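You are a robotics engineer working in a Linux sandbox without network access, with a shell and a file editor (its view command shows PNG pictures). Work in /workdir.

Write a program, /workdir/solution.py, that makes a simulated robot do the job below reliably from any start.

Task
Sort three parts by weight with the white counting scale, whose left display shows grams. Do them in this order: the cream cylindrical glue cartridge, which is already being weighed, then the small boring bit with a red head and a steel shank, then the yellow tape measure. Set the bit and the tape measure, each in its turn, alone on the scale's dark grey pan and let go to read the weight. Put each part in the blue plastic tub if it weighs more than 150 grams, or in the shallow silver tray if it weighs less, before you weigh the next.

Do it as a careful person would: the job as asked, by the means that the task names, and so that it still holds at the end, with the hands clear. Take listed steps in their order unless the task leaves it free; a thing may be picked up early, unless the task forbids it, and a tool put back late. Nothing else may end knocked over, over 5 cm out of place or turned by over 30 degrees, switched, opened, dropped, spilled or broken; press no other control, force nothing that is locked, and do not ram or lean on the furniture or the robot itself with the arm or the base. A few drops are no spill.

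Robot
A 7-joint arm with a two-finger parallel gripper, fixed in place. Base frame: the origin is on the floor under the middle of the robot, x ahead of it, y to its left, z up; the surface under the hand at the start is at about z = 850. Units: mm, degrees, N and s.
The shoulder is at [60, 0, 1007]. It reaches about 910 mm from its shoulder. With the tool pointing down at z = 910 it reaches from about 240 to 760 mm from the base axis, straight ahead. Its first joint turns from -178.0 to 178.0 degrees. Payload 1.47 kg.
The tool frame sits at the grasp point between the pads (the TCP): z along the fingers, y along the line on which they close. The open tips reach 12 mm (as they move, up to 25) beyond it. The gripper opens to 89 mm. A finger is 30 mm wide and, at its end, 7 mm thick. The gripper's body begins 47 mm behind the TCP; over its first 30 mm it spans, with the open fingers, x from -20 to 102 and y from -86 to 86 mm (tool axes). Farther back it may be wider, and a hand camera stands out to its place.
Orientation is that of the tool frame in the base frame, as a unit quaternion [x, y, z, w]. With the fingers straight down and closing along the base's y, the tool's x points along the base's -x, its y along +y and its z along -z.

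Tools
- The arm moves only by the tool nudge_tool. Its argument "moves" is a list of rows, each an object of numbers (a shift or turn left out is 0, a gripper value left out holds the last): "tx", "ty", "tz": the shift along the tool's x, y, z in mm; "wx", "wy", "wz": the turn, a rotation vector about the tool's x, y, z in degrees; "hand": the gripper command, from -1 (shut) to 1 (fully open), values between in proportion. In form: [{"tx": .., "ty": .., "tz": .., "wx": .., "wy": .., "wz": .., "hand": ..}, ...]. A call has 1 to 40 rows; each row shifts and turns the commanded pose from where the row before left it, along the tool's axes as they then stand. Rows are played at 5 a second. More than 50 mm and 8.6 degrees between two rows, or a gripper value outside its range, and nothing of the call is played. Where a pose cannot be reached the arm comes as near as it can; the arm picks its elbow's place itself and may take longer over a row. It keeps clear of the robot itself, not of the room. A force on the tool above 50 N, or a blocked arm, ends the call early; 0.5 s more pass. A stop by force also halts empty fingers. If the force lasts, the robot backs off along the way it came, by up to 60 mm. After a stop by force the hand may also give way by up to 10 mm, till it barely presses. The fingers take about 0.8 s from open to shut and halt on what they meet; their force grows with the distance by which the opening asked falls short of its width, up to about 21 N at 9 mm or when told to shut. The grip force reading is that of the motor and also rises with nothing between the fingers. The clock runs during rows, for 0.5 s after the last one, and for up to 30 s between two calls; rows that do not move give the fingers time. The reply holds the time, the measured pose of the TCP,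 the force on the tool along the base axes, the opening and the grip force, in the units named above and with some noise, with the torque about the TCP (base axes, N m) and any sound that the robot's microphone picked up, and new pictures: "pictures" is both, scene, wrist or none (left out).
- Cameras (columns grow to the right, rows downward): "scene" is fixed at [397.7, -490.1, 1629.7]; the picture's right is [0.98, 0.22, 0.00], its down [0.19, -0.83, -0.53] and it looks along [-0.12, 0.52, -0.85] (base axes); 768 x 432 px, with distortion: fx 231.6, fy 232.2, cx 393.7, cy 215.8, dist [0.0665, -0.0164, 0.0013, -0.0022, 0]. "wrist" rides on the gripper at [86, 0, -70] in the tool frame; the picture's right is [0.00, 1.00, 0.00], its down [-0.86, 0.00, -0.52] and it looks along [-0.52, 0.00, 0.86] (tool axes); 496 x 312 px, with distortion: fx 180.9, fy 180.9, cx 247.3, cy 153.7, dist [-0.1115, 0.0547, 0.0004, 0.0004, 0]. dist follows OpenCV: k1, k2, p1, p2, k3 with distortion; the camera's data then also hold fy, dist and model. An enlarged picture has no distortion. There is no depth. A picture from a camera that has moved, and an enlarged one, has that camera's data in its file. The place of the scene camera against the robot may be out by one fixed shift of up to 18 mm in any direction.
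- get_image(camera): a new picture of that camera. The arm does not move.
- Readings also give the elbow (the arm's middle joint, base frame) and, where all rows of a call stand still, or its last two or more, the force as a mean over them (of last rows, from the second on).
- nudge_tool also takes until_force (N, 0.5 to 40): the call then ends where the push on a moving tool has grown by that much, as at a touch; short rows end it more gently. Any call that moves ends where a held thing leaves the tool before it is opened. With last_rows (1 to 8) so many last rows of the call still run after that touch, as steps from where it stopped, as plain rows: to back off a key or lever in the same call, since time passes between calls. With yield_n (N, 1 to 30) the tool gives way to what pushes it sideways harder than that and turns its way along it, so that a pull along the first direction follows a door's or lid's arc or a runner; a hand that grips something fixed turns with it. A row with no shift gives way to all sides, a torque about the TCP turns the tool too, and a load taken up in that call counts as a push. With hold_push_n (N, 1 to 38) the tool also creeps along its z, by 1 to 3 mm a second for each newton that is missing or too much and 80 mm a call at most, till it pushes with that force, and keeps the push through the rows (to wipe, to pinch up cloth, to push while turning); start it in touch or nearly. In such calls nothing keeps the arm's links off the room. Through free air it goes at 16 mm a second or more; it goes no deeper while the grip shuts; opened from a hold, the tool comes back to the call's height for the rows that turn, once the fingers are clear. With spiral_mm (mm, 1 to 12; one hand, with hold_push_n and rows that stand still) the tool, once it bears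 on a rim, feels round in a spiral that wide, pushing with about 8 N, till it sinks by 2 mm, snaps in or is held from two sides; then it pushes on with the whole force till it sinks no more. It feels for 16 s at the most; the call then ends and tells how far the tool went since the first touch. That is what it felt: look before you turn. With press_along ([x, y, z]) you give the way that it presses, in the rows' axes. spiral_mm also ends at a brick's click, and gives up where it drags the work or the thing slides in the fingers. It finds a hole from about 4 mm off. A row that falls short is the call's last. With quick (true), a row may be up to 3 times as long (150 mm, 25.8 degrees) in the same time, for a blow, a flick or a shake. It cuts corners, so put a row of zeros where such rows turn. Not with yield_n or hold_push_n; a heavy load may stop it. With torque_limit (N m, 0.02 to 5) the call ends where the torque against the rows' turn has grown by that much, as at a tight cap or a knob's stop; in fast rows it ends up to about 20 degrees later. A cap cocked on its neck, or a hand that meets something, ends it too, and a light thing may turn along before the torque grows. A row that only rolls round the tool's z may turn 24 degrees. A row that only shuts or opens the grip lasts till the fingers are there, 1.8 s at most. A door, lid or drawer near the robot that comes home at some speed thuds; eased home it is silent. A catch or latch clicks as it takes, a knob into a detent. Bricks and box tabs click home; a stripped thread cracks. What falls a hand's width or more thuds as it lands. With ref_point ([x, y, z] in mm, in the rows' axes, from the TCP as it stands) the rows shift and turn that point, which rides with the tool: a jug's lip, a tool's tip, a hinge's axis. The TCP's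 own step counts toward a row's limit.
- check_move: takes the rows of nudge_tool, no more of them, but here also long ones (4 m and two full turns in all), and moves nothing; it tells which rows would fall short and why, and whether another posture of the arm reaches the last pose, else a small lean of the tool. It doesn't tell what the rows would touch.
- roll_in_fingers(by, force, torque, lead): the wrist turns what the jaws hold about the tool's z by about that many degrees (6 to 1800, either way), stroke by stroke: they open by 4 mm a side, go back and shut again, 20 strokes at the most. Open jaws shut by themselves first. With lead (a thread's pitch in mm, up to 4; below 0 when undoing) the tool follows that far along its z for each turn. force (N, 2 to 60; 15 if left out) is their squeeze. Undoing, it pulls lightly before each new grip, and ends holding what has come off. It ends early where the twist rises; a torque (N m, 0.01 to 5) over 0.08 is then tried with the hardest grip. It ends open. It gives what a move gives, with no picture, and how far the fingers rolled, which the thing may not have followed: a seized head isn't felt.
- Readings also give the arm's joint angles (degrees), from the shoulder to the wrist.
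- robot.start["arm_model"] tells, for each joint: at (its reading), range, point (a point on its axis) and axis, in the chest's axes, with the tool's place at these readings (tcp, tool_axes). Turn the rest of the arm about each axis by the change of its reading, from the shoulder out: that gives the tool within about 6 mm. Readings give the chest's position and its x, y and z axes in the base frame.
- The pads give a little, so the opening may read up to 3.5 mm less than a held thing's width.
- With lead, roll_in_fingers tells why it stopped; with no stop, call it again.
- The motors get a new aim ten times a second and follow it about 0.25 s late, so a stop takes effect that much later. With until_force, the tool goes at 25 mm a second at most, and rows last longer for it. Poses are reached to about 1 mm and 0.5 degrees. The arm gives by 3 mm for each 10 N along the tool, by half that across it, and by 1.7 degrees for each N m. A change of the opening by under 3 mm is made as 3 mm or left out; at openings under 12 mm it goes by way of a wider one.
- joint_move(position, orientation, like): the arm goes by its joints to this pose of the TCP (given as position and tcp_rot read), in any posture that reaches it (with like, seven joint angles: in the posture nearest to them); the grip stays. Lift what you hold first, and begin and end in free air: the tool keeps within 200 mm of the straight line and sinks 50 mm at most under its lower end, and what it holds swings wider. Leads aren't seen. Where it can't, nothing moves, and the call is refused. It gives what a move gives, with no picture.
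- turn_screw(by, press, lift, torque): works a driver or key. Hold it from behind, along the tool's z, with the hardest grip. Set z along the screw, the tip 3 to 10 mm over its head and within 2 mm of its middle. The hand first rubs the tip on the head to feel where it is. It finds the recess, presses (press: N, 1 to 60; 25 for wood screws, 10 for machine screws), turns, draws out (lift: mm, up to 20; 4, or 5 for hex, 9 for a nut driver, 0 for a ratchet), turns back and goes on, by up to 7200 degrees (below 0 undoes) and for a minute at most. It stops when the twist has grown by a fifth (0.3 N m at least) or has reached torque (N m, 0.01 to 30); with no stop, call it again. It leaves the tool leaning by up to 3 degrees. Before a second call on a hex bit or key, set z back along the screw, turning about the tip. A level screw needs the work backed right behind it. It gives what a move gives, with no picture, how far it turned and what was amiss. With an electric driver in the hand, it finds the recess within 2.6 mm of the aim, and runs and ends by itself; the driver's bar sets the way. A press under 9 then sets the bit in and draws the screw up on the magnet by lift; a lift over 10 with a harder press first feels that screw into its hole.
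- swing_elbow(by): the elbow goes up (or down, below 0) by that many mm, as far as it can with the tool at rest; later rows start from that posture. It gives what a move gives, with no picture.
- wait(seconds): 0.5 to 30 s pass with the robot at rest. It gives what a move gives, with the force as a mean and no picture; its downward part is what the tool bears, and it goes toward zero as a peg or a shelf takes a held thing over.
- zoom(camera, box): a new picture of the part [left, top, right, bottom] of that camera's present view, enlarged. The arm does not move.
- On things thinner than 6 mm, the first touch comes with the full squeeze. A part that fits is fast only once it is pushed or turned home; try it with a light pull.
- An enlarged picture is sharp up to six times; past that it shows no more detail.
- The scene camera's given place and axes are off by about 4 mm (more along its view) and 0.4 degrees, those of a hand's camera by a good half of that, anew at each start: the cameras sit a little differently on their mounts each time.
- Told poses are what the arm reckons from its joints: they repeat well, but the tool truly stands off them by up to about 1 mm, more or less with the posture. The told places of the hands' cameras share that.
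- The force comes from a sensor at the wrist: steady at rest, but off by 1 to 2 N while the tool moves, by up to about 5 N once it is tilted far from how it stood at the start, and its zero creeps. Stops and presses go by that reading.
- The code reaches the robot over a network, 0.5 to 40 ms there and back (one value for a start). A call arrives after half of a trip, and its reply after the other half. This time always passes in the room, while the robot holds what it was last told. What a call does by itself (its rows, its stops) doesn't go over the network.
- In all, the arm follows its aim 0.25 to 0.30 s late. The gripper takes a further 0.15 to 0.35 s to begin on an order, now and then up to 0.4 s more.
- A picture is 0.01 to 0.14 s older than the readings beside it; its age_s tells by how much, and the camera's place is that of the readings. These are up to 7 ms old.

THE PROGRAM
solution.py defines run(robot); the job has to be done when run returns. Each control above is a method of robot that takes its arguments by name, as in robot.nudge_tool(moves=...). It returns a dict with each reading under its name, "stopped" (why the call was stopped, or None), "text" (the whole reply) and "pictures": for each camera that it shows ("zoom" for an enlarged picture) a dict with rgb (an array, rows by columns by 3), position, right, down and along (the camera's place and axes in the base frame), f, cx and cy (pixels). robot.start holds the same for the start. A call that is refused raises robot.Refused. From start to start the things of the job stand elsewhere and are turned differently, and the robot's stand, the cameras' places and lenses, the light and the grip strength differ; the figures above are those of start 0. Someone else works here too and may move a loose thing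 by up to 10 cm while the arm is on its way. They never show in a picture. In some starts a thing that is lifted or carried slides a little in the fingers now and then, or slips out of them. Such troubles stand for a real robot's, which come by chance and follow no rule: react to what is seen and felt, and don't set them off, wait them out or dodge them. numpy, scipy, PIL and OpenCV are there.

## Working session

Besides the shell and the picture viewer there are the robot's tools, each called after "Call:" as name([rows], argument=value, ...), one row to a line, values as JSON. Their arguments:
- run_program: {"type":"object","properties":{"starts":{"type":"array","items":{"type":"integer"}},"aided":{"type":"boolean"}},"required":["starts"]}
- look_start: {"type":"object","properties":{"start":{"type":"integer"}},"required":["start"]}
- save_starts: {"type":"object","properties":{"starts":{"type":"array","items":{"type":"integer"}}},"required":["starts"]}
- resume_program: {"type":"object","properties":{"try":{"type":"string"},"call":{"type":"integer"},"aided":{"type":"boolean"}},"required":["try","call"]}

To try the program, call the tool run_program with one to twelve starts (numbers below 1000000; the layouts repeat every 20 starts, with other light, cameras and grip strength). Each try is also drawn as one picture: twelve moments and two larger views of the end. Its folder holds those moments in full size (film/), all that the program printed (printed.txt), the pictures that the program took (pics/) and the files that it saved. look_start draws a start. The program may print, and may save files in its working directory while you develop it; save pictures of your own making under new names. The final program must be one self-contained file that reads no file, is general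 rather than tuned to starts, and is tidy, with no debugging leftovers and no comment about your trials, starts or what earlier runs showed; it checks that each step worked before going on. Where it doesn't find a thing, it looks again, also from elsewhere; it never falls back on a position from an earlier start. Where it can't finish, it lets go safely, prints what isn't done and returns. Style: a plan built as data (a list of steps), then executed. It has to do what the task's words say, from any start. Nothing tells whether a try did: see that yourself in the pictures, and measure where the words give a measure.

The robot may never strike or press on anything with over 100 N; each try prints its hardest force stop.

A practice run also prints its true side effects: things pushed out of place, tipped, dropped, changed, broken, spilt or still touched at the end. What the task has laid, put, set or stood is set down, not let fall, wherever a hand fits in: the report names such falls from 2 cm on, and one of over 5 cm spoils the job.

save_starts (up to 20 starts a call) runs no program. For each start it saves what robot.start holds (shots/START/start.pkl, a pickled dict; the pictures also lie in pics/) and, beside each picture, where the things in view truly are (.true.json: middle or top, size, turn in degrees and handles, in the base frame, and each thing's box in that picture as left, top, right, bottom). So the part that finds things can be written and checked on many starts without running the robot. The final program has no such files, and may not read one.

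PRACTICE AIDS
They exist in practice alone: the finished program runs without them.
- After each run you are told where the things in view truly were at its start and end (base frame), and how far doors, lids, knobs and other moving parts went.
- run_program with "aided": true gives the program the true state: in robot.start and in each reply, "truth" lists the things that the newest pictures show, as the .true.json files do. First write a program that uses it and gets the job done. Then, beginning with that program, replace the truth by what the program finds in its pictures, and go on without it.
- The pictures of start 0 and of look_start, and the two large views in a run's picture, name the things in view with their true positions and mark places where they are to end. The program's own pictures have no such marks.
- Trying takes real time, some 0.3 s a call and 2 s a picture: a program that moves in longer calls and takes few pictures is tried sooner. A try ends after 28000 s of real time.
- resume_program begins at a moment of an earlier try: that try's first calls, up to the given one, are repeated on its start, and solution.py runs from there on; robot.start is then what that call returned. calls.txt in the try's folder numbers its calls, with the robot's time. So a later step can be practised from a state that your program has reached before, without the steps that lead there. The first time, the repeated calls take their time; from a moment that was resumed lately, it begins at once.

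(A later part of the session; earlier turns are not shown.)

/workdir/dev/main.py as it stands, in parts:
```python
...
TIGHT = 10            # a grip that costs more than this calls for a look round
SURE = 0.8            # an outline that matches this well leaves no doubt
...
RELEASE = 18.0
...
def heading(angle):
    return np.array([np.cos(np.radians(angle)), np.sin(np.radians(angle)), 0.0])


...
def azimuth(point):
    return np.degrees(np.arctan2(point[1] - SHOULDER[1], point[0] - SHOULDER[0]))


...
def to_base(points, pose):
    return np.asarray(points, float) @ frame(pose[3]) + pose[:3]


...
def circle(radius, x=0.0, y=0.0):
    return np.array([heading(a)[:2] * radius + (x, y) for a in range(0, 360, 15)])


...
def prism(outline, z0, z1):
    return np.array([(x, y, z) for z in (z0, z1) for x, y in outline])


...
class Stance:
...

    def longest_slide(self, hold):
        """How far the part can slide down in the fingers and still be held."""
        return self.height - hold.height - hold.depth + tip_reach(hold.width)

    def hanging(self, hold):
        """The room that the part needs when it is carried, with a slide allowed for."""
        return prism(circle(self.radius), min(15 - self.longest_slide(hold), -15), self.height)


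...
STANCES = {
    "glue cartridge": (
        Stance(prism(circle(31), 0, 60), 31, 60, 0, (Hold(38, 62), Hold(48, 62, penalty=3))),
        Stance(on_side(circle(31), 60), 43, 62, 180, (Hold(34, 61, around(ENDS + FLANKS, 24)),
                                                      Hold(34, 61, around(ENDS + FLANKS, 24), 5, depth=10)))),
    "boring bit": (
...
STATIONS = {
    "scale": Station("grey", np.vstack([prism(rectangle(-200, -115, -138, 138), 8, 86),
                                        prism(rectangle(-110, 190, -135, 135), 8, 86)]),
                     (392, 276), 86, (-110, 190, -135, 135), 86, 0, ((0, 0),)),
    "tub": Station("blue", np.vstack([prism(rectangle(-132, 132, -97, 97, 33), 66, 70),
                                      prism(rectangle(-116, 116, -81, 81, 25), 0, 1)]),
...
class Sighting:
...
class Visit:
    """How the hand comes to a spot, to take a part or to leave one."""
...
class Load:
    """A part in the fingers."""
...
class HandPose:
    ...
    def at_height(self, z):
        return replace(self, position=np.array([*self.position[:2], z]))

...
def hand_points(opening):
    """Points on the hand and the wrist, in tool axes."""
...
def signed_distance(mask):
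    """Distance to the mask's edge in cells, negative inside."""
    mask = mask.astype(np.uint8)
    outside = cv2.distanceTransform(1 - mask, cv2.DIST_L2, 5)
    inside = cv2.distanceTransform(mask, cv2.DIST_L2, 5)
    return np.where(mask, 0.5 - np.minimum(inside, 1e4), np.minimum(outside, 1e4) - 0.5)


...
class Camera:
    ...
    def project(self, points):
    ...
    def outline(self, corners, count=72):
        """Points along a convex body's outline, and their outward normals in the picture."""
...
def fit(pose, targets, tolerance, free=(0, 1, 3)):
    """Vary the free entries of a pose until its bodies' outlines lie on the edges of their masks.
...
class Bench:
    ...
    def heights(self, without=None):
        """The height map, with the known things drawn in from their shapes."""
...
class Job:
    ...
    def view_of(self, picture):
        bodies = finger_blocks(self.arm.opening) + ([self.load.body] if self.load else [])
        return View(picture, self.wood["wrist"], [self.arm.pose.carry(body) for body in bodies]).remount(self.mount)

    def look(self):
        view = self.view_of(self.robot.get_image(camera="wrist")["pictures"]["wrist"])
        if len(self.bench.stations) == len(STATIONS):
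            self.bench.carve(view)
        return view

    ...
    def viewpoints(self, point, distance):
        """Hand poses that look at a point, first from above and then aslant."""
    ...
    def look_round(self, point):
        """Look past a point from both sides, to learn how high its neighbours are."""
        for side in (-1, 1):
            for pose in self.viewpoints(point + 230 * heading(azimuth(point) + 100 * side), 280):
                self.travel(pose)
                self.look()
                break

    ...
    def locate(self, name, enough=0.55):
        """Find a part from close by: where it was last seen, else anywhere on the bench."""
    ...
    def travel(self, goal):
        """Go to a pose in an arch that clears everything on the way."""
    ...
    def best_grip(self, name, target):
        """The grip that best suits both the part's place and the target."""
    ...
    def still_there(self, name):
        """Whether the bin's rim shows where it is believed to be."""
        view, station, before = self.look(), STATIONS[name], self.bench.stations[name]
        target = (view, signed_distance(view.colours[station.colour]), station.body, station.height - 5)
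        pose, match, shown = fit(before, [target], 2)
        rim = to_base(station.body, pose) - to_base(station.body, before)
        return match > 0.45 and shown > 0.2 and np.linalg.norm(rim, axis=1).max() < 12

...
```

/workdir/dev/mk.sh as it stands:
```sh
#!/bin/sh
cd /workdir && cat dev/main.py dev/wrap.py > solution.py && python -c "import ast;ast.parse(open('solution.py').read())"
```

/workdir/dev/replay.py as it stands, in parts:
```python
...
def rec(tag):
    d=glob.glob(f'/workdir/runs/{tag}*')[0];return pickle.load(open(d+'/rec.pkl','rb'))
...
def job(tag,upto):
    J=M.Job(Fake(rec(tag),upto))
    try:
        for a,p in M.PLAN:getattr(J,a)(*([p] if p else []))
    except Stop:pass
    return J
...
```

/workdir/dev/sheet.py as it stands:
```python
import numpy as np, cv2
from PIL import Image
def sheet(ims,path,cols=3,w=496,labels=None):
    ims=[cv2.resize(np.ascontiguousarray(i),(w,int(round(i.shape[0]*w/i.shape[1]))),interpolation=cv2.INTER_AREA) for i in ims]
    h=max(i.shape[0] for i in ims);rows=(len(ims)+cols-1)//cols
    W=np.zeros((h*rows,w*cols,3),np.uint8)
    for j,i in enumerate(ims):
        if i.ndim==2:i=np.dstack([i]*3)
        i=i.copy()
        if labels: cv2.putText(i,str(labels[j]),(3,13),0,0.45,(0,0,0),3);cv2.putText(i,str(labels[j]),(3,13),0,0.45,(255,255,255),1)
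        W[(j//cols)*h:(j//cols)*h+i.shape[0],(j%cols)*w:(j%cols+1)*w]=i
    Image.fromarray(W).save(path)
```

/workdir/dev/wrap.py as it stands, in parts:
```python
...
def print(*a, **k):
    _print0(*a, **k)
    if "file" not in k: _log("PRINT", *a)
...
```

```bash
cd /workdir/dev; sed -n 900,1414p main.py
```

```text
        self.reading = self.robot.joint_move(
            position=goal.position.tolist(), orientation=Rotation.from_matrix(goal.axes.T).as_quat().tolist(),
            like=[float(azimuth(goal.position)), -40, 0, 130, 0, 47, float(-goal.twist)])

    def raise_elbow(self):
        """Undo the elbow's sideways drift, which uses up the wrist's range."""
        pose = self.pose
        across = heading(azimuth(pose.position - WRIST_LENGTH * pose.axes[2]) + 90)
        if abs((self.reading["elbow"] - SHOULDER) @ across) > 70:
            self.reading = self.robot.swing_elbow(by=200)

    def set_opening(self, opening):
        self.play([{"hand": float(np.clip(2 * opening / FULL_OPENING - 1, -1, 1))}])

    def rest(self, seconds=0.5):
        """Stand still; returns the upward force on the tool."""
        self.reading = self.robot.wait(seconds=seconds)
        return self.reading["mean force"][2]


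# --------------------------------------------------------------------- job

class Job:
    """The steps of the plan and the skills that they share."""

    def __init__(self, robot):
        self.robot = robot
        self.arm = Arm(robot)
        self.bench = Bench()
        self.wood = {}
        self.mount = np.zeros(6)
        self.grams = {}
        self.load = None
        self.survey_poses = []
        self.blocked = []     # hand poses that met something
        self.fallen = set()   # parts that were not set down where they are

    # ---- steps

    def survey(self):
        """Find the bench, the scale and the two bins."""
        pictures = self.robot.start["pictures"]
        self.wood = {camera: wood_chroma(pictures[camera]["rgb"]) for camera in ("wrist", "scene")}
        views = [self.view_of(pictures["wrist"])]
        self.bench.find_top(views + [View(pictures["scene"], self.wood["scene"])])
        spots = self.bench.ground[self.bench.top]
        spots = spots[np.linalg.norm(spots - SHOULDER, axis=1) < 850]
        angles = np.linspace(*np.percentile(azimuth(spots.T), (8, 92)), 5)
        self.survey_poses = [HandPose(polar(angle, 420, BENCH_Z + 340), angle, 40) for angle in angles]
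        self.arm.unwind(self.survey_poses[0])
        for detour in (0, 70, -70):
            for pose in self.survey_poses:
                self.arm.go(replace(pose, position=pose.position + detour * heading(pose.yaw)))
                views.append(self.look())
            self.bench.find_top(views)
            missing = [name for name in STATIONS if not self.bench.find_station(name, views)]
            if not missing:
                break
        else:
            raise GiveUp("cannot find the " + " or the ".join(missing))
        self.mount = self.bench.calibrate(views)
        for view in views:
            self.bench.carve(view)
        for name in STANCES:
            self.note_part(name, views)

    def weigh(self, name):
        """Have the part lie free and wholly on the pan, and read its weight."""
        def attempt():
            self.locate(name)
            if not self.on_pan(name) or name in self.fallen:
                self.transfer(name, "scale")
                self.locate(name)
            if not self.on_pan(name):
                raise Setback("it is not on the pan")
            grams = self.read_scale()
            self.locate(name)
            if not self.on_pan(name) or grams == 0:
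                raise Setback("it did not stay on the pan")
            self.grams[name] = grams
        self.persist(attempt)
        print(f"{name}: {self.grams[name]} g, for the {self.bin_for(name)}")

    def sort(self, name):
        """Put the part in the bin that its weight calls for, and see that it is there."""
        def attempt():
            self.locate(name)
            if not self.in_bin(name) or name in self.fallen:
                self.transfer(name, self.bin_for(name))
            self.inspect(self.bin_for(name))
            self.locate(name)
            if not self.in_bin(name):
                raise Setback("it is not in its bin")
        self.persist(attempt)

    def confirm(self):
        """Look at every part once more, and put right any that has strayed."""
        for name in reversed(self.grams):
            self.sort(name)

    def finish(self):
        """Set down whatever is still held and take the hand clear."""
        try:
            self.recover()
            if self.survey_poses:
                self.travel(min(self.survey_poses, key=lambda pose: abs(pose.yaw - azimuth(self.arm.pose.position))))
        except (Setback, self.robot.Refused) as trouble:
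            print(f"could not take the hand clear: {trouble}")

    # ---- judging

    def bin_for(self, name):
        return "tub" if self.grams[name] > LIMIT_GRAMS else "tray"

    def on_pan(self, name):
        """Whether the pan bears all of the part: none of it may lean on the housing."""
        part = self.bench.parts[name]
        front = to_local(part.middle, self.bench.stations["scale"])[0] - part.stance.radius
        return self.bench.station_under(part.middle) == "scale" and front > HOUSING_END + 7

    def in_bin(self, name):
        part = self.bench.parts[name]
        return self.bench.station_under(part.middle) == self.bin_for(name) and part.pose[2] < BENCH_Z + 35

    def persist(self, attempt):
        for left in reversed(range(ATTEMPTS)):
            try:
                return attempt()
            except (Setback, self.robot.Refused) as trouble:
                print(f"trying again: {trouble}")
            try:
                self.recover()
                hand = self.arm.pose.position
                for name in ("tub", "tray"):
                    if np.linalg.norm((self.bench.stations[name][:3] - hand)[:2]) < 220:
                        self.inspect(name)
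            except (Setback, self.robot.Refused) as trouble:
                print(f"while backing off: {trouble}")
            if left == 1 and self.fallen:
                print("not set down again after its fall: " + ", ".join(self.fallen))
                self.fallen.clear()
        raise GiveUp("too many failed attempts")

    def recover(self):
        """End up empty-handed, with open fingers, above the things on the bench."""
        if self.load and self.gripping():
            self.put_back()
        if self.load:
            self.end_carry()
        self.arm.set_opening(self.arm.opening + RELEASE)
        self.withdraw()
        self.arm.rest(1.5)

    def put_back(self):
        """Lower the load where it was taken from, or else where it is."""
        try:
            self.travel(self.load.grip.hover)
        except Setback as trouble:
            print(f"cannot take the {self.load.name} back: {trouble}")
        self.lower(self.arm.pose.at_height(BENCH_Z))

    def withdraw(self):
        """Rise straight up until there is room to open the fingers fully."""
        if "scale" in self.bench.stations:
            self.arm.go(self.raised(self.arm.pose, self.bench.headroom(), hand_points(FULL_OPENING)), gently=True)
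        self.arm.set_opening(FULL_OPENING)

    # ---- looking

    def view_of(self, picture):
        bodies = finger_blocks(self.arm.opening) + ([self.load.body] if self.load else [])
        return View(picture, self.wood["wrist"], [self.arm.pose.carry(body) for body in bodies]).remount(self.mount)

    def look(self):
        view = self.view_of(self.robot.get_image(camera="wrist")["pictures"]["wrist"])
        if len(self.bench.stations) == len(STATIONS):
            self.bench.carve(view)
        return view

    def note_part(self, name, views):
        """Record where a part shows best in any one of the views; returns whether it shows at all."""
        sighting = best_of(self.bench.find_part(name, [view]) for view in views)
        if sighting:
            self.bench.parts[name] = sighting
        return sighting is not None

    def viewpoints(self, point, distance):
        """Hand poses that look at a point, first from above and then aslant."""
        headroom, points = self.bench.headroom(), self.moving_points()
        for twist, wanted in ((0, 25), (0, 55), (60, 45), (-60, 45)):
            for pitch in sorted(range(5, 70, 10), key=lambda p: abs(p - wanted - 1)):
                pose = HandPose(point, azimuth(point) + twist, pitch)
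                slant = np.radians(pitch - CAMERA_LEAN + 10)
                camera = point - distance * (np.sin(slant) * heading(pose.yaw) - np.cos(slant) * UP)
                pose = self.raised(replace(pose, position=camera - CAMERA_IN_TOOL @ pose.axes), headroom, points)
                if pose.in_reach():
                    yield pose
                    break

    def look_round(self, point):
        """Look past a point from both sides, to learn how high its neighbours are."""
        for side in (-1, 1):
            for pose in self.viewpoints(point + 230 * heading(azimuth(point) + 100 * side), 280):
                self.travel(pose)
                self.look()
                break

    def inspect(self, name):
        """Find a bin afresh, first where it was last seen."""
        middle = self.bench.stations[name][:3] + UP * STATIONS[name].height
        for pose in [*self.viewpoints(middle, 330), *self.survey_poses]:
            self.travel(pose)
            if self.bench.find_station(name, [self.look()]):
                return
        raise Setback(f"the {name} is not to be seen")

    def locate(self, name, enough=0.55):
        """Find a part from close by: where it was last seen, else anywhere on the bench."""
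        best = self.examine(name, enough) if name in self.bench.parts else None
        for _ in range(2):
            if (best is None or best.match < 0.45) and self.search(name):
                best = best_of([best, self.examine(name, enough)])
        if best is None:
            raise Setback(f"the {name} is not to be seen")
        self.bench.parts[name] = best
        return best

    def examine(self, name, enough):
        """Look at a part's place from more and more sides, until its outline matches well enough."""
        views, sighting = [], None
        for pose in self.viewpoints(self.bench.parts[name].middle, 210):
            self.travel(pose)
            views.append(self.look())
            sighting = self.bench.find_part(name, views)
            if sighting and sighting.match > enough:
                break
        return sighting if sighting and views[0].pixel_size(sighting.middle) < 1.8 else None

    def search(self, name):
        """Look over the bench and into the bins until a part shows."""
        if self.note_part(name, [self.look()]):
            return True
        scene = View(self.robot.get_image(camera="scene")["pictures"]["scene"], self.wood["scene"])
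        if self.note_part(name, [scene]):
            return True
        over_stations = [pose for station in self.bench.stations.values()
                         for pose in self.viewpoints(station[:3], 380)]
        for pose in self.survey_poses + over_stations:
            self.travel(pose)
            if self.note_part(name, [self.look()]):
                return True
        return False

    def read_scale(self):
        """The grams on the left display, once two pictures in a row agree."""
        scale = self.bench.stations["scale"]
        window = to_base(GRAMS_WINDOW.mean(0), scale)
        headroom, points = self.bench.headroom(), self.moving_points()
        side = 1 if self.arm.pose.twist >= 0 else -1
        for out, up, sign in ((115, 120, side), (115, 120, -side), (70, 150, side), (150, 100, -side), (70, 150, -side)):
            position = window + np.array([-out, -55 * sign, up]) @ frame(scale[3])
            twist = np.clip(wrap(scale[3] - azimuth(position)) + sign * 128, 5 - MAX_TWIST, MAX_TWIST - 5)
            pose = self.raised(HandPose(position, azimuth(position) + twist, 0), headroom, points)
            if not pose.in_reach():
                continue
            self.travel(pose)
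            camera, previous = self.look(), None
            pixels = camera.project(to_base(np.linspace(GRAMS_WINDOW[[0, 3]], GRAMS_WINDOW[[1, 2]], 8).reshape(-1, 3), scale))
            box = np.clip([pixels.min(0) - 18, pixels.max(0) + 18], 0, camera.shape[::-1]).astype(int)
            for _ in range(4 if camera.sees(pixels).all() else 0):
                ink = window_ink(Camera(self.robot.zoom(camera="wrist", box=box.ravel().tolist())["pictures"]["zoom"]), scale)
                grams = None if ink is None else read_number(ink)
                if grams is not None and grams == previous:
                    return grams
                previous = grams
                self.arm.rest()
        raise Setback("the display cannot be read")

    # ---- planning

    def moving_points(self):
        points = hand_points(self.arm.opening)
        return np.vstack([points, self.load.body]) if self.load else points

    @staticmethod
    def raised(pose, headroom, points, margin=25):
        """The pose, lifted as far as it takes to hover over what is below."""
        return pose.at_height(pose.position[2] + max(margin - headroom(pose.carry(points)), 0))

    def travel(self, goal):
        """Go to a pose in an arch that clears everything on the way."""
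        self.arm.raise_elbow()
        start, headroom, points = self.arm.pose, self.bench.headroom(), self.moving_points()
        turn = wrap(azimuth(goal.position) - azimuth(start.position)) + goal.twist - start.twist
        shares = np.linspace(0, 1, 41)
        line = [HandPose(start.position + s * (goal.position - start.position), start.yaw + s * turn,
                         start.pitch + s * (goal.pitch - start.pitch)) for s in shares]
        needed = np.array([self.raised(pose, headroom, points).position[2] for pose in line])
        arch = np.minimum(np.maximum.accumulate(needed), np.maximum.accumulate(needed[::-1])[::-1])
        path = [start]
        for pose, z in zip(line, arch):
            pose = pose.at_height(z)
            while pose.stretch() > 644 and np.hypot(*(pose.position - SHOULDER)[:2]) > 300:
                pose = replace(pose, position=pose.position - 3 * heading(azimuth(pose.position)))
            path.append(pose)
        self.arm.follow(path + [goal], gently=self.load is not None)

    def pose_cost(self, pose, gap):
        cramp = 0.03 * max(25 - gap, 0) ** 2 + 6 * max(5 - gap, 0)
        return cramp + 0.02 * abs(pose.twist) + 25 * sum(map(pose.resembles, self.blocked))

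    def best_grip(self, name, target):
        """The grip that best suits both the part's place and the target."""
        part = self.bench.parts[name]
        clearance, headroom = self.bench.clearance(part.pose[2], name), self.bench.headroom()
        open_hand, foot = hand_points(FULL_OPENING), part.pose[:3]
        ways = [(hold.penalty + 0.12 * pitch, hold, pitch)
                for plain in part.stance.holds for hold in plain.variants() for pitch in PITCHES]
        best, best_total = None, np.inf
        for penalty, hold, pitch in sorted(ways, key=lambda way: way[0]):
            if penalty >= best_total:
                break
            points, grips = closing_points(hold), []
            for yaw in [part.pose[3] + h for h in hold.headings] or azimuth(foot) + np.arange(-130, 131, 10):
                pose = hold.pose(foot, yaw, pitch)
                hover = self.raised(pose.at_height(foot[2] + part.stance.height + 45), headroom, open_hand)
                if pose.in_reach() and hover.in_reach():
                    askew = abs((yaw - part.pose[3] + 45) % 90 - 45) if hold.headings else 0
                    cost = penalty + 0.08 * askew + self.pose_cost(pose, clearance(pose.carry(points)))
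                    grips.append(Visit(cost, hold, foot, pose, hover))
            grip = min(grips, key=lambda visit: visit.cost, default=None)
            landing = grip and grip.cost < best_total and self.best_landing(name, part.stance, grip, target)
            if landing and grip.cost + landing.cost < best_total:
                best, best_total = grip, grip.cost + landing.cost
        if best is None:
            raise Setback(f"the {name} is out of reach")
        return best

    def best_landing(self, name, stance, grip, target, avoid=()):
        """The best way to set a gripped part down at a station, or None."""
        station, station_pose, hold = STATIONS[target], self.bench.stations[target], grip.hold
        clearance, headroom = self.bench.clearance(BENCH_Z + station.floor_height, name), self.bench.headroom()
        hand, body = hand_points(hold.width + RELEASE), prism(circle(stance.radius), 0, 10)
        margin = min(stance.radius, 40) + (35 if target == "scale" else 8)
        x0, x1, y0, y1 = station.floor
        grid = [(x, y) for x in range(-100, 101, 10) for y in range(-60, 61, 20)
                if x0 + margin <= x <= x1 - margin and y0 + margin <= y <= y1 - margin]
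        spots = to_base([(*point, station.floor_height) for point in grid], station_pose)
        strays = np.linalg.norm(np.array(grid)[:, None] - station.best_spots, axis=2).min(1)
        for spot in [*avoid, *[grip.spot] * (name in self.fallen)]:
            strays += 8 * np.maximum(FRESH_SPOT - np.linalg.norm(spots - spot, axis=1), 0)
        own_gaps = clearance(spots[:, None] + body)
        options = []
        for twist in range(-90, 91, 15):
            local = hold.pose(np.zeros(3), azimuth(station_pose) + twist, grip.pose.pitch)
            gaps = np.minimum(own_gaps + 8, clearance(spots[:, None] + local.carry(hand)))
            for spot, gap, stray in zip(spots, gaps, strays):
                pose = replace(local, position=local.position + spot)
                options.append((self.pose_cost(pose, gap) + 0.1 * stray, spot, pose))
        for cost, spot, pose in sorted(options, key=lambda option: option[0]):
            if pose.in_reach():
                points = np.vstack([hand, (spot + stance.hanging(hold) - pose.position) @ pose.axes.T])
                over_rim = pose.at_height(pose.position[2] + station.height - station.floor_height + 30)
                hover = self.raised(over_rim, headroom, points)
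                if hover.in_reach():
                    return Visit(cost, hold, spot, pose, hover)
        return None

    # ---- handling

    def transfer(self, name, target):
        """Move a located part to a station without tilting it."""
        self.pick(name, self.approach(name, target))
        self.place(target)

    def approach(self, name, target):
        """Choose a grip, hover over the part, and see that this is still as it was found."""
        part = self.bench.parts[name]
        if part.match < SURE:
            part = self.locate(name, SURE)
        for _ in range(4):
            grip = self.best_grip(name, target)
            if grip.cost > TIGHT:
                self.look_round(part.middle)
                grip = self.best_grip(name, target)
            self.travel(grip.hover)
            seen = self.bench.find_part(name, [self.look()])
            if not (seen and seen.agrees(part)):
                # It has been moved, or something hides it from here.
                seen = self.locate(name, SURE)
                if not seen.agrees(part):
                    part = seen
                    continue
                self.travel(grip.hover)
            self.bench.parts[name] = best_of([part, seen])
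            foot = self.bench.parts[name].pose[:3]
            pose = grip.hold.pose(foot, grip.pose.yaw, grip.pose.pitch)
            return Visit(grip.cost, grip.hold, foot, pose, pose.at_height(grip.hover.position[2]))
        raise Setback(f"the {name} does not stay put")

    def pick(self, name, grip):
        """Go down round a part, grip it and lift it."""
        part = self.bench.parts[name]
        self.arm.set_opening(grip.hold.opening)
        self.arm.go(grip.hover, gently=True)
        self.blocked.append(grip.pose)
        if self.arm.feel(grip.pose, 5, 5) and self.arm.pose.position[2] > grip.pose.position[2] + 4:
            raise Setback("the fingers met something on the way down")
        self.arm.set_opening(0)
        # A part that lies askew turns in the fingers, to a width that is less certain.
        if self.arm.opening < 6 or abs(self.arm.opening - grip.hold.width) > (6 if part.match > SURE else 27):
            raise Setback(f"the fingers closed to {self.arm.opening} mm")
        self.load = Load(name, self.bench.parts.pop(name), grip, self.arm.opening)
        self.blocked.pop()
        self.carry(self.arm.go, grip.hover, gently=True)
        source = self.bench.station_under(grip.spot)
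        if source in ("tub", "tray") and not self.still_there(source):
            self.blocked.append(grip.pose)
            raise Setback(f"the {source} came along")
        self.blocked.clear()

    def gripping(self):
        return self.arm.opening > 5 and abs(self.arm.opening - self.load.width) < 7

    def end_carry(self):
        """Note that the load is somewhere under the hand, and whether it fell there."""
        below = self.arm.pose.position
        pose = np.array([*below[:2], self.bench.level_under(below), 0])
        self.bench.parts[self.load.name] = replace(self.load.part, pose=pose)
        if not self.gripping():
            self.fallen.add(self.load.name)
        self.load = None

    def carry(self, move, *arguments, **options):
        """Make a move with the load, and check that it is still held."""
        try:
            move(*arguments, **options)
        finally:
            if not self.gripping():
                self.end_carry()
        if self.load is None:
            raise Setback("the part slipped out")

    def place(self, target):
        """Carry the load to a station, make sure that this still stands there, and set it down."""
        name, part, grip = self.load.name, self.load.part, self.load.grip
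        tried, previous = [], 0.0
        for _ in range(ATTEMPTS):
            landing = self.best_landing(name, part.stance, grip, target, tried)
            if landing is None:
                raise Setback(f"the {target} is out of reach")
            self.carry(self.travel, landing.hover)
            if target != "scale" and not self.still_there(target):
                self.carry(self.refind, target, grip.pose.pitch)
                continue
            self.carry(self.lower, landing.pose)
            # An early touch is an obstacle, unless it recurs elsewhere: then the part has slid down.
            shortfall = self.arm.pose.position[2] - landing.pose.position[2]
            slid = shortfall < max(part.stance.longest_slide(grip.hold), 40) + 6 and abs(shortfall - previous) < 4
            if shortfall < 14 or slid:
                break
            previous = shortfall
            tried.append(landing.spot)
            self.blocked.append(landing.pose)
            self.carry(self.arm.go, landing.hover, gently=True)
        else:
            raise Setback(f"the {name} cannot be set down")
        self.arm.set_opening(self.load.width + RELEASE)
        self.bench.parts[name] = replace(part, pose=np.append(landing.spot, part.pose[3] + landing.pose.yaw - grip.pose.yaw))
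        self.load = None
        self.fallen.discard(name)
        self.blocked.clear()
        self.withdraw()

    def still_there(self, name):
        """Whether the bin's rim shows where it is believed to be."""
        view, station, before = self.look(), STATIONS[name], self.bench.stations[name]
        target = (view, signed_distance(view.colours[station.colour]), station.body, station.height - 5)
        pose, match, shown = fit(before, [target], 2)
        rim = to_base(station.body, pose) - to_base(station.body, before)
        return match > 0.45 and shown > 0.2 and np.linalg.norm(rim, axis=1).max() < 12

    def refind(self, name, pitch):
        """Find a bin again from higher up, without tilting the load."""
        middle = self.bench.stations[name]
        views = []
        for radius, twist in ((40, 0), (60, 60), (60, -60)):
            pose = HandPose(middle[:3] + UP * 250 - radius * heading(azimuth(middle)), azimuth(middle) + twist, pitch)
            while not pose.in_reach() and pose.stretch() > 400:
                pose = replace(pose, position=pose.position - 10 * heading(azimuth(middle)))
            self.travel(pose)
            views.append(self.look())
            if self.bench.find_station(name, views):
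                return

    def lower(self, rest):
        """Sink with the load until a surface bears it, which should be at the given pose."""
        touched = np.inf
        while self.arm.feel(rest.at_height(rest.position[2] - 25), 2.5, 3) and self.gripping():
            height = self.arm.pose.position[2]
            if height < rest.position[2] + 3 or height > touched - 1.5:
                return
            touched = height


def run(robot):
    job = Job(robot)
    for index, (action, part) in enumerate(PLAN):
        try:
            getattr(job, action)(*([part] if part else []))
        except (GiveUp, Setback, robot.Refused) as trouble:
            print(f"stopped: {trouble}")
            print("not done: " + ", ".join(f"{a} {p or ''}".strip() for a, p in PLAN[index:]))
            break
    job.finish()
```

```bash
cd /workdir/dev; cat replay.py; cat wrap.py; cat lg.sh; cat summ.py; ls ../runs | tail -20; grep -n -i "came along" -B12 ../runs/015_start65/log.txt | cut -c1-200 | head -60
```

```text
import pickle,glob,numpy as np,main as M,cv2
from sheet import *
np.set_printoptions(precision=1,suppress=True,linewidth=200)
class Stop(BaseException):pass
def rec(tag):
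    d=glob.glob(f'/workdir/runs/{tag}*')[0];return pickle.load(open(d+'/rec.pkl','rb'))
class Fake:
    class Refused(Exception):pass
    def __init__(s,R,upto):s.R=R;s.start=R[0]['rep'];s.i=0;s.upto=upto
    def __getattr__(s,name):
        def call(**kw):
            s.i+=1
            if s.i>=len(s.R) or s.R[s.i]['n']>s.upto:raise Stop
            assert s.R[s.i]['name']==name,(s.i,name,s.R[s.i]['name'])
            return s.R[s.i]['rep']
        return call
def job(tag,upto):
    J=M.Job(Fake(rec(tag),upto))
    try:
        for a,p in M.PLAN:getattr(J,a)(*([p] if p else []))
    except Stop:pass
    return J
def hmap(B,without=None):
    h=B.heights(without);im=cv2.applyColorMap(np.clip((h-850)*1.15,0,255).astype(np.uint8),cv2.COLORMAP_TURBO)[...,::-1].copy();im[~B.top]//=3
    r,c=np.nonzero(B.top);return im[r.min():r.max(),c.min():c.max()].transpose(1,0,2)[::-1,::-1]
def pics(tag):
    return [(r['n'],k,p,r['rep']) for r in rec(tag) for k,p in (r['rep'].get('pictures') or {}).items()]


# ---- dev wrapper
import pickle as _pk, time as _tm, traceback as _tb
_run0 = run
_LOG = open("log.txt", "w"); _REC = []
def _log(*a):
    print(*a, file=_LOG, flush=True)
def _f(v):
    return np.array2string(np.asarray(v, float), precision=1, suppress_small=True, max_line_width=200)
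class _Robot:
    def __init__(s, r):
        s._r = r; s.start = r.start; s.Refused = r.Refused; s.n = 0; s._keep("start", {}, r.start)
    def _keep(s, name, kw, rep):
        _REC.append(dict(n=s.n, name=name, kw=kw, rep=rep))
    def __getattr__(s, name):
        fn = getattr(s._r, name)
        def call(**kw):
            s.n += 1
            try: rep = fn(**kw)
            except Exception as e:
                _log(f"   #{s.n} {name} RAISED {e}"); raise
            s._keep(name, kw, rep)
            if "position" in rep and name not in ("get_image", "zoom"):
                _log(f"   #{s.n} {name} rows={len(kw.get('moves', []))} uf={kw.get('until_force')} t={rep.get('time')} p={_f(rep['position'])} w={rep.get('grip_width')} F={_f(rep.get('mean force', rep.get('wrist_force')))} j={np.round(rep.get('joint angles', [0])).astype(int).tolist()} {rep.get('stopped') or ''} {rep.get('sound') or ''}")
            else: _log(f"   #{s.n} {name}")
            return rep
        return call
def _trace(cls, name, show=lambda self, a, r: ""):
    f0 = getattr(cls, name)
    def f(self, *a, **k):
        _log(f"> {name} " + " ".join(str(x) for x in a if isinstance(x, (str, int))))
        r = f0(self, *a, **k)
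        m = show(self, a, r)
        if m: _log(f"< {name} {m}")
        return r
    setattr(cls, name, f)
def _sight(n, p):
    return f"{n[:4]} s{STANCES[n].index(p.stance)} {_f(p.pose)} m{p.match:.2f}" if p else f"{n[:4]} None"
for _n in ("weigh", "sort", "confirm", "finish", "recover", "locate", "search", "inspect", "place", "refind", "lower", "look_round", "put_back", "approach", "pick"):
    _trace(Job, _n)
_fp0 = Bench.find_part
def _fp(self, name, views):
    r = _fp0(self, name, views)
    if _REC[-1]["n"] > 11: _log(f"< seen v{len(views)} {_sight(name, r)}")
    return r
Bench.find_part = _fp
_trace(Job, "read_scale", lambda s, a, r: str(r))
_trace(Job, "still_there", lambda s, a, r: str(r))
_trace(Job, "survey", lambda s, a, r: f"mount {_f(s.mount)} " + " ".join(f"{n} {_f(p)}" for n, p in s.bench.stations.items()) + " ".join(_sight(n, p) for n, p in s.bench.parts.items()))
_trace(Job, "best_grip", lambda s, a, r: f"c{r.cost:.1f} h{r.hold.height}/{r.hold.width}{'s' if r.hold.shift else ''}{'n' if r.hold.spare < 28 else ''} p{r.pose.pitch} tw{r.pose.twist:.0f} yaw{r.pose.yaw:.0f} hover{r.hover.position[2]:.0f}")
_bl0 = Job.best_landing
def _bl(self, *a):
    r = _bl0(self, *a)
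    if self.load and r: _log(f"< placement c{r.cost:.1f} p{r.pose.pitch} tw{r.pose.twist:.0f} {_f(r.pose.position)} hover{r.hover.position[2]:.0f}")
    return r
Job.best_landing = _bl
_print0 = print
def print(*a, **k):
    _print0(*a, **k)
    if "file" not in k: _log("PRINT", *a)
def run(robot):
    r = _Robot(robot); t = _tm.process_time()
    try: _run0(r)
    except BaseException:
        _log(_tb.format_exc()); raise
    finally:
        _log("cpu", round(_tm.process_time() - t, 1)); _pk.dump(_REC, open("rec.pkl", "wb"))
#!/bin/sh
# brief log of a run
grep -v '^> \(note_parts\|placement\|best_grip\|still_there\|read_scale\)\|get_image\|zoom' /workdir/runs/$1/log.txt | sed 's/ rows=[0-9]*//; s/ uf=None//; s/nudge_tool/n/; s/; the commanded.*//' | cut -c1-${2:-170}
import sys,glob,re,pickle,numpy as np
for tag in sys.argv[1:]:
  for d in sorted(glob.glob(f'/workdir/runs/{tag}*'),key=lambda d:(d.split('_start')[0],int(d.split('_start')[1]))):
    L=open(d+'/log.txt').read()
    g=[];last=None
    for m in re.finditer(r'^< best_grip (c\S+) (h\S+) (p\d+) (tw\S+)|^< placement (c\S+) (p\d+) (tw\S+)|^> (lower|look_round|search|refind|put_back)|^> (place) ',L,re.M):
        if m.group(1):lg='G'+' '.join(m.group(1,2,3,4))
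        elif m.group(5):lp='P'+' '.join(m.group(5,7))
        elif m.group(9):g.append(lg)
        elif m.group(8)=='lower':g.append(lp+' |')
        else:g.append(m.group(8).upper())
    F=max(np.linalg.norm([float(x) for x in f.split()]) for f in re.findall(r'F=\[(.*?)\]',L))
    ms=[float(x) for x in re.findall(r' m(\d\.\d\d)',L)]
    print(d.split('/')[-1],f'Fmax{F:.0f} minmatch{min(ms):.2f} nf{L.count(" None")}',' '.join(g).replace('.0 ',' '))
012_start52
012_start54
012_start55
012_start56
012_start57
012_start58
013_start59
013_start60
013_start61
013_start62
013_start63
013_start64
014_start59
014_start60
014_start61
014_start62
014_start64
015_start65
015_start71
015_start78
333-   #192 nudge_tool rows=11 uf=None t=372.8 p=[ 570.6 -130.7  933.7] w=88.8 F=[ 0.1 -0.4 -0.5] j=[4, 13, -20, 107, 5, 61, 9]  
334-   #193 get_image
335-< seen v1 tape s0 [ 569.2 -130.5  854.    73.9] m0.72
336-> pick tape measure
337-   #194 nudge_tool rows=1 uf=None t=373.8 p=[ 570.7 -130.7  933.7] w=88.8 F=[ 0.1 -0.3 -0.5] j=[4, 13, -20, 107, 5, 61, 9]  
338-   #195 nudge_tool rows=5 uf=None t=375.3 p=[ 571.7 -131.2  932.9] w=88.8 F=[ 0.2 -0.2 -0.3] j=[4, 13, -20, 107, 5, 60, 9]  
339-   #196 nudge_tool rows=9 uf=5 t=377.7 p=[ 571.2 -130.   888.1] w=88.8 F=[ 0.2 -0.3  0. ] j=[3, 16, -19, 111, 7, 54, 8]  
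340-   #197 nudge_tool rows=1 uf=None t=379.6 p=[ 571.5 -129.6  888.5] w=67.2 F=[-0.  -0.3 -0.2] j=[3, 16, -19, 111, 7, 54, 8]  
341-   #198 nudge_tool rows=6 uf=None t=381.4 p=[ 571.7 -130.3  932.8] w=67.2 F=[-0.1 -0.4 -2.3] j=[4, 14, -19, 106, 5, 61, 9]  
342-> still_there tub
343-   #199 get_image
344-< still_there False
345:PRINT trying again: the tub came along
```

```bash
cd /workdir/dev; cat > /tmp/t.py <<'E'
import sys; sys.path.insert(0,'/workdir/dev')
from replay import *
import re
R=rec('015_start65')
J=job('015_start65',12)
for r in R:
    if r['n']==199: pic=r['rep']['pictures']['wrist']
    if r['n']==198: rd=r['rep']
print(J.bench.stations)
J.arm.reading=rd
st=M.STANCES['tape measure'][0]; hold=st.holds[0]
pose=J.arm.pose
foot=np.array([569.2,-130.5,854.])
g=M.Visit(0,hold,foot,pose.at_height(888.5),pose)
J.load=M.Load('tape measure',M.Sighting(st,np.array([569.2,-130.5,854.,73.9]),.7),g,67)
v=J.view_of(pic)
S=M.STATIONS['tub'];b=J.bench.stations['tub']
p,m,s=M.fit(b,[(v,M.signed_distance(v.colours['blue']),S.body,S.height-5)],2)
print(p,b,m,s)
im=v.rgb.copy(); im[~v.open]//=2
for q,c in((b,(255,0,0)),(p,(0,255,0))):
    for x in v.project(v.outline(M.to_base(S.body,q))[0]): cv2.circle(im,tuple(x.astype(int)),2,c,-1)
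cv2.imwrite('/tmp/a.png',cv2.resize(im[...,::-1],None,fx=2,fy=2))
E
python3 /tmp/t.py
```

```text
{'scale': array([596.3, 151.2, 850. ,  -0.1]), 'tub': array([ 618.4, -128.8,  850. ,    0.1]), 'tray': array([ 525.7, -429.3,  850. ,   50.6])}
[ 621.  -130.2  850.     0. ] [ 618.4 -128.8  850.     0.1] 0.9995587357070831 0.18055555555555555
```

View /tmp/a.png

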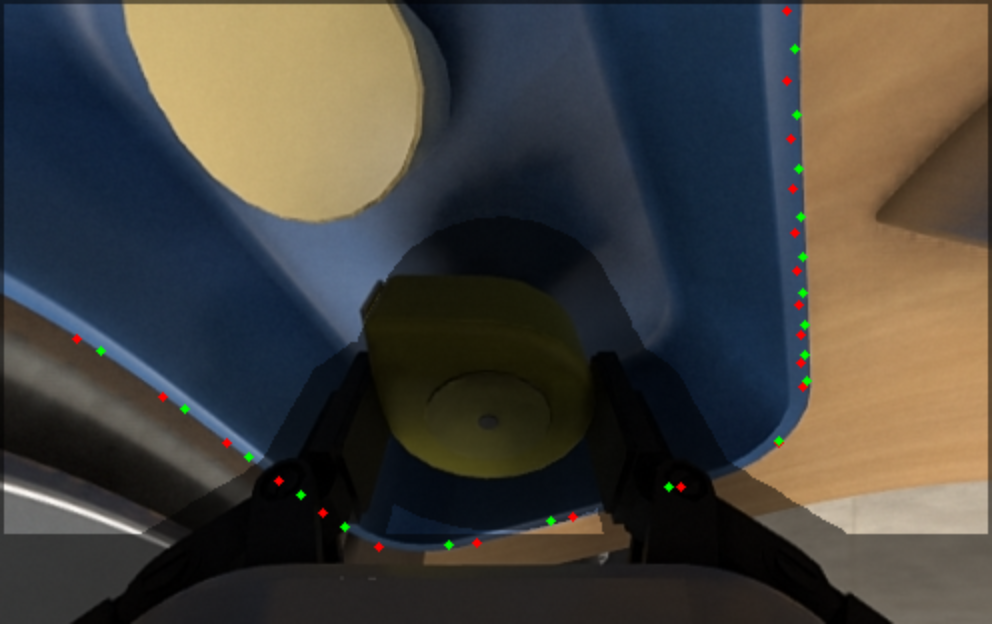

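```bash
cd /workdir/dev; cp main.py main_v3.py; python3 - <<'E'
s=open('main.py').read()
def rep(a,b,n=1):
    global s
    assert s.count(a)==n,(a,s.count(a))
    s=s.replace(a,b)
rep('''    def longest_slide(self, hold):''','''    def solid(self, z0, z1):
        """Points throughout the room that the part takes between two heights."""
        return np.vstack([prism(circle(self.radius * share), z0, z1) for share in (0.1, 0.55, 1)])

    def longest_slide(self, hold):''')
rep('''return prism(circle(self.radius), min(15 - self.longest_slide(hold), -15), self.height)''',
    '''return self.solid(min(15 - self.longest_slide(hold), -15), self.height)''')
rep('''hand, body = hand_points(hold.width + RELEASE), prism(circle(stance.radius), 0, 10)''',
    '''hand, body = hand_points(hold.width + RELEASE), stance.solid(0, 10)''')
rep('''not self.still_there(source):''','''not self.still_there(source, if_hidden=True):''')
rep('''not self.still_there(target):''','''not self.still_there(target, if_hidden=False):''')
rep('''    def still_there(self, name):
        """Whether the bin's rim shows where it is believed to be."""''','''    def still_there(self, name, if_hidden):
        """Whether the bin's rim is where it is believed to be, or the given answer if too little of it shows."""''')
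rep('''        return match > 0.45 and shown > 0.2 and np.linalg.norm(rim, axis=1).max() < 12''',
    '''        return if_hidden if shown < 0.2 else match > 0.45 and np.linalg.norm(rim, axis=1).max() < 12''')
rep('''        part = self.bench.parts[name]
        if part.match < SURE:
            part = self.locate(name, SURE)
        for _ in range(4):
            grip = self.best_grip(name, target)
            if grip.cost > TIGHT:
                self.look_round(part.middle)
                grip = self.best_grip(name, target)
''','''        part = self.bench.parts[name]
        if part.match < SURE:
            part = self.locate(name, SURE)
        for _ in range(4):
            grip = self.best_grip(name, target)
            if grip.cost > TIGHT and self.look_round(part.middle):
                grip = self.best_grip(name, target)
''')
rep('''        """Look past a point from both sides, to learn how high its neighbours are."""
        for side in (-1, 1):
            for pose in self.viewpoints(point + 230 * heading(azimuth(point) + 100 * side), 280):
                self.travel(pose)
                self.look()
                break
''','''        """Look past a point from both sides, to learn how high its neighbours are; returns False if done before."""
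        if any(np.linalg.norm(point - other) < 30 for other in self.looked_round):
            return False
        for side in (-1, 1):
            for pose in self.viewpoints(point + 230 * heading(azimuth(point) + 100 * side), 280):
                self.travel(pose)
                self.look()
                break
        self.looked_round.append(point)
        return True
''')
rep('''        self.blocked = []     # hand poses that met something
''','''        self.looked_round = []
        self.blocked = []     # hand poses that met something
''')
open('main.py','w').write(s)
E
sh mk.sh; cat drop2.py; cat drop2.py >> ../solution.py
```

```text
# ---- dev: forced drops over the bins
_DROPS=[]
_lower0=Job.lower
def _lower(self, rest):
    if self.load.name not in _DROPS and self.bench.station_under(rest.position) in ("tub","tray"):
        _DROPS.append(self.load.name); _log("DROP",self.load.name,_f(self.arm.pose.position))
        self.arm.set_opening(self.arm.opening+10); self.arm.set_opening(0)
        raise Setback("forced drop")
    return _lower0(self, rest)
Job.lower=_lower
```

Call:
run_program(starts=[65,71,78], aided=true)

```text
start 65: the program ran to its end; ended at 436 s after 240 calls; force stops 0; side effects: tape was dropped, not set down; tape measure was let fall 10 cm into its place; picture: runs/016_start65/film.png
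truly, at the start (base frame, mm): glue cartridge middle [543.0, 112.0, 966.0], turned -134.0 degrees; picking tub middle [620.0, -130.0, 885.0], turned -180.0 degrees; hinge boring bit middle [429.0, 454.0, 881.0], turned -177.0 degrees; scale pan top [640.0, 150.0, 936.0], turned -90.0 degrees; drip tray middle [526.0, -430.0, 870.0], turned 50.0 degrees; tape measure middle [337.0, -1.0, 867.0], turned -58.0 degrees; piece weight dial middle [388.0, 50.0, 895.0], turned to -0.0 degrees (shut -60.0, open 60.0)
truly, at the end (base frame, mm): glue cartridge middle [671.0, -130.0, 884.0], turned -173.0 degrees; picking tub middle [620.0, -130.0, 885.0], turned -180.0 degrees; hinge boring bit middle [491.0, -469.0, 885.0], turned 45.0 degrees; scale pan top [640.0, 150.0, 936.0], turned -90.0 degrees; drip tray middle [526.0, -430.0, 870.0], turned 50.0 degrees; tape measure middle [559.0, -131.0, 871.0], turned 71.0 degrees; piece weight dial middle [388.0, 50.0, 895.0], turned to -0.0 degrees (shut -60.0, open 60.0); scale pan middle [640.0, 150.0, 930.0], slid to -0.0 (shut -2.0, open 8.0); tare button middle [440.0, 240.0, 944.0], slid to -0.0 (shut 0.0, open 4.0); counting scale middle [600.0, 150.0, 894.0], turned -90.0 degrees
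truly, parts that move: piece weight dial turns from -60 (shut) to 60 (open) degrees: -0 at the start, -0 to -0 on the way, -0 at the end; scale pan slides from -2 (shut) to 8 (open) mm: 0.2 at the start, -0 to 0.2 on the way, -0 at the end; tare button slides from 0 (shut) to 4 (open) mm: -0 at the start, -0 to -0 on the way, -0 at the end; print button slides from 0 (shut) to 4 (open) mm: -0 at the start, -0 to -0 on the way, -0 at the end; printer lid turns from 0 (shut) to 95 (open) degrees: -0 at the start, -0 to -0 on the way, -0 at the end
glue cartridge: 197 g, for the tub
trying again: forced drop
boring bit: 90 g, for the tray
trying again: forced drop
tape measure: 200 g, for the tub
trying again: forced drop

start 71: the program ran to its end; ended at 388 s after 220 calls; force stops 0; side effects: tape was dropped, not set down; tape measure was let fall 9 cm into its place; picture: runs/016_start71/film.png
truly, at the start (base frame, mm): glue cartridge middle [648.0, 65.0, 966.0], turned -82.0 degrees; picking tub middle [620.0, -180.0, 885.0], turned 180.0 degrees; hinge boring bit middle [305.0, 557.0, 881.0], turned -94.0 degrees; scale pan top [640.0, 100.0, 936.0], turned -90.0 degrees; drip tray middle [435.0, -454.0, 870.0], turned -48.0 degrees; tape measure middle [342.0, -144.0, 867.0], turned -118.0 degrees; tare button middle [440.0, 190.0, 944.0], slid to -0.0 (shut 0.0, open 4.0)
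truly, at the end (base frame, mm): glue cartridge middle [572.0, -179.0, 884.0], turned -96.0 degrees; picking tub middle [620.0, -180.0, 885.0], turned -180.0 degrees; hinge boring bit middle [396.0, -408.0, 885.0], turned 165.0 degrees; scale pan top [640.0, 100.0, 936.0], turned -90.0 degrees; drip tray middle [435.0, -454.0, 870.0], turned -48.0 degrees; tape measure middle [651.0, -158.0, 871.0], turned -57.0 degrees; piece weight dial middle [388.0, 0.0, 895.0], turned to -0.0 degrees (shut -60.0, open 60.0)
truly, parts that move: tare button slides from 0 (shut) to 4 (open) mm: -0 at the start, -0 to -0 on the way, -0 at the end; piece weight dial turns from -60 (shut) to 60 (open) degrees: -0 at the start, -0 to -0 on the way, -0 at the end; scale pan slides from -2 (shut) to 8 (open) mm: 0.2 at the start, -0 to 0.2 on the way, -0 at the end; print button slides from 0 (shut) to 4 (open) mm: -0 at the start, -0 to -0 on the way, -0 at the end; printer lid turns from 0 (shut) to 95 (open) degrees: -0 at the start, -0 to -0 on the way, -0 at the end; third bottom third small parts cabinet drawer slides from 0 (shut) to 125 (open) mm: 0 at the start, 0 to 0 on the way, 0 at the end; third bottom right small parts cabinet drawer slides from 0 (shut) to 125 (open) mm: 0 at the start, 0 to 0 on the way, 0 at the end; third bottom second small parts cabinet drawer slides from 0 (shut) to 125 (open) mm: 0 at the start, 0 to 0 on the way, 0 at the end
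glue cartridge: 197 g, for the tub
trying again: forced drop
boring bit: 90 g, for the tray
trying again: forced drop
tape measure: 200 g, for the tub
trying again: forced drop

start 78: the program ran to its end; ended at 437 s after 249 calls; force stops 0; side effects: cup bit was dropped, not set down; tape was dropped, not set down; hinge boring bit was let fall 5 cm into its place; tape measure was let fall 9 cm into its place; picture: runs/016_start78/film.png
truly, at the start (base frame, mm): glue cartridge middle [737.0, 190.0, 966.0], turned -24.0 degrees; picking tub middle [670.0, -180.0, 885.0], turned -180.0 degrees; hinge boring bit middle [422.0, 500.0, 881.0], turned -102.0 degrees; scale pan top [690.0, 100.0, 936.0], turned -90.0 degrees; drip tray middle [646.0, -543.0, 870.0], turned -105.0 degrees; tape measure middle [419.0, -211.0, 867.0], turned 83.0 degrees; piece weight dial middle [438.0, 0.0, 895.0], turned to -0.0 degrees (shut -60.0, open 60.0)
truly, at the end (base frame, mm): glue cartridge middle [619.0, -181.0, 884.0], turned 0.0 degrees; picking tub middle [670.0, -180.0, 885.0], turned -180.0 degrees; hinge boring bit middle [678.0, -516.0, 866.0], turned -77.0 degrees; scale pan top [690.0, 100.0, 936.0], turned -90.0 degrees; drip tray middle [646.0, -543.0, 870.0], turned -105.0 degrees; tape measure middle [691.0, -201.0, 871.0], turned 41.0 degrees; piece weight dial middle [438.0, 0.0, 895.0], turned to -0.0 degrees (shut -60.0, open 60.0)
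truly, parts that move: piece weight dial turns from -60 (shut) to 60 (open) degrees: -0 at the start, -0 to -0 on the way, -0 at the end; tare button slides from 0 (shut) to 4 (open) mm: -0 at the start, -0 to -0 on the way, -0 at the end; scale pan slides from -2 (shut) to 8 (open) mm: 0.2 at the start, -0 to 0.2 on the way, -0 at the end; print button slides from 0 (shut) to 4 (open) mm: -0 at the start, -0 to -0 on the way, -0 at the end; printer lid turns from 0 (shut) to 95 (open) degrees: -0 at the start, -0 to -0 on the way, -0 at the end; third bottom second small parts cabinet drawer slides from 0 (shut) to 125 (open) mm: 0 at the start, 0 to 0 on the way, 0 at the end; third bottom third small parts cabinet drawer slides from 0 (shut) to 125 (open) mm: 0 at the start, 0 to 0 on the way, 0 at the end; third bottom right small parts cabinet drawer slides from 0 (shut) to 125 (open) mm: 0 at the start, 0 to 0 on the way, 0 at the end
glue cartridge: 197 g, for the tub
trying again: forced drop
trying again: stopped in row 7: the held thing left the tool; the commanded pose is now the measured one
boring bit: 90 g, for the tray
trying again: forced drop
trying again: stopped in row 7: the held thing left the tool; the commanded pose is now the measured one
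tape measure: 200 g, for the tub
trying again: forced drop
```

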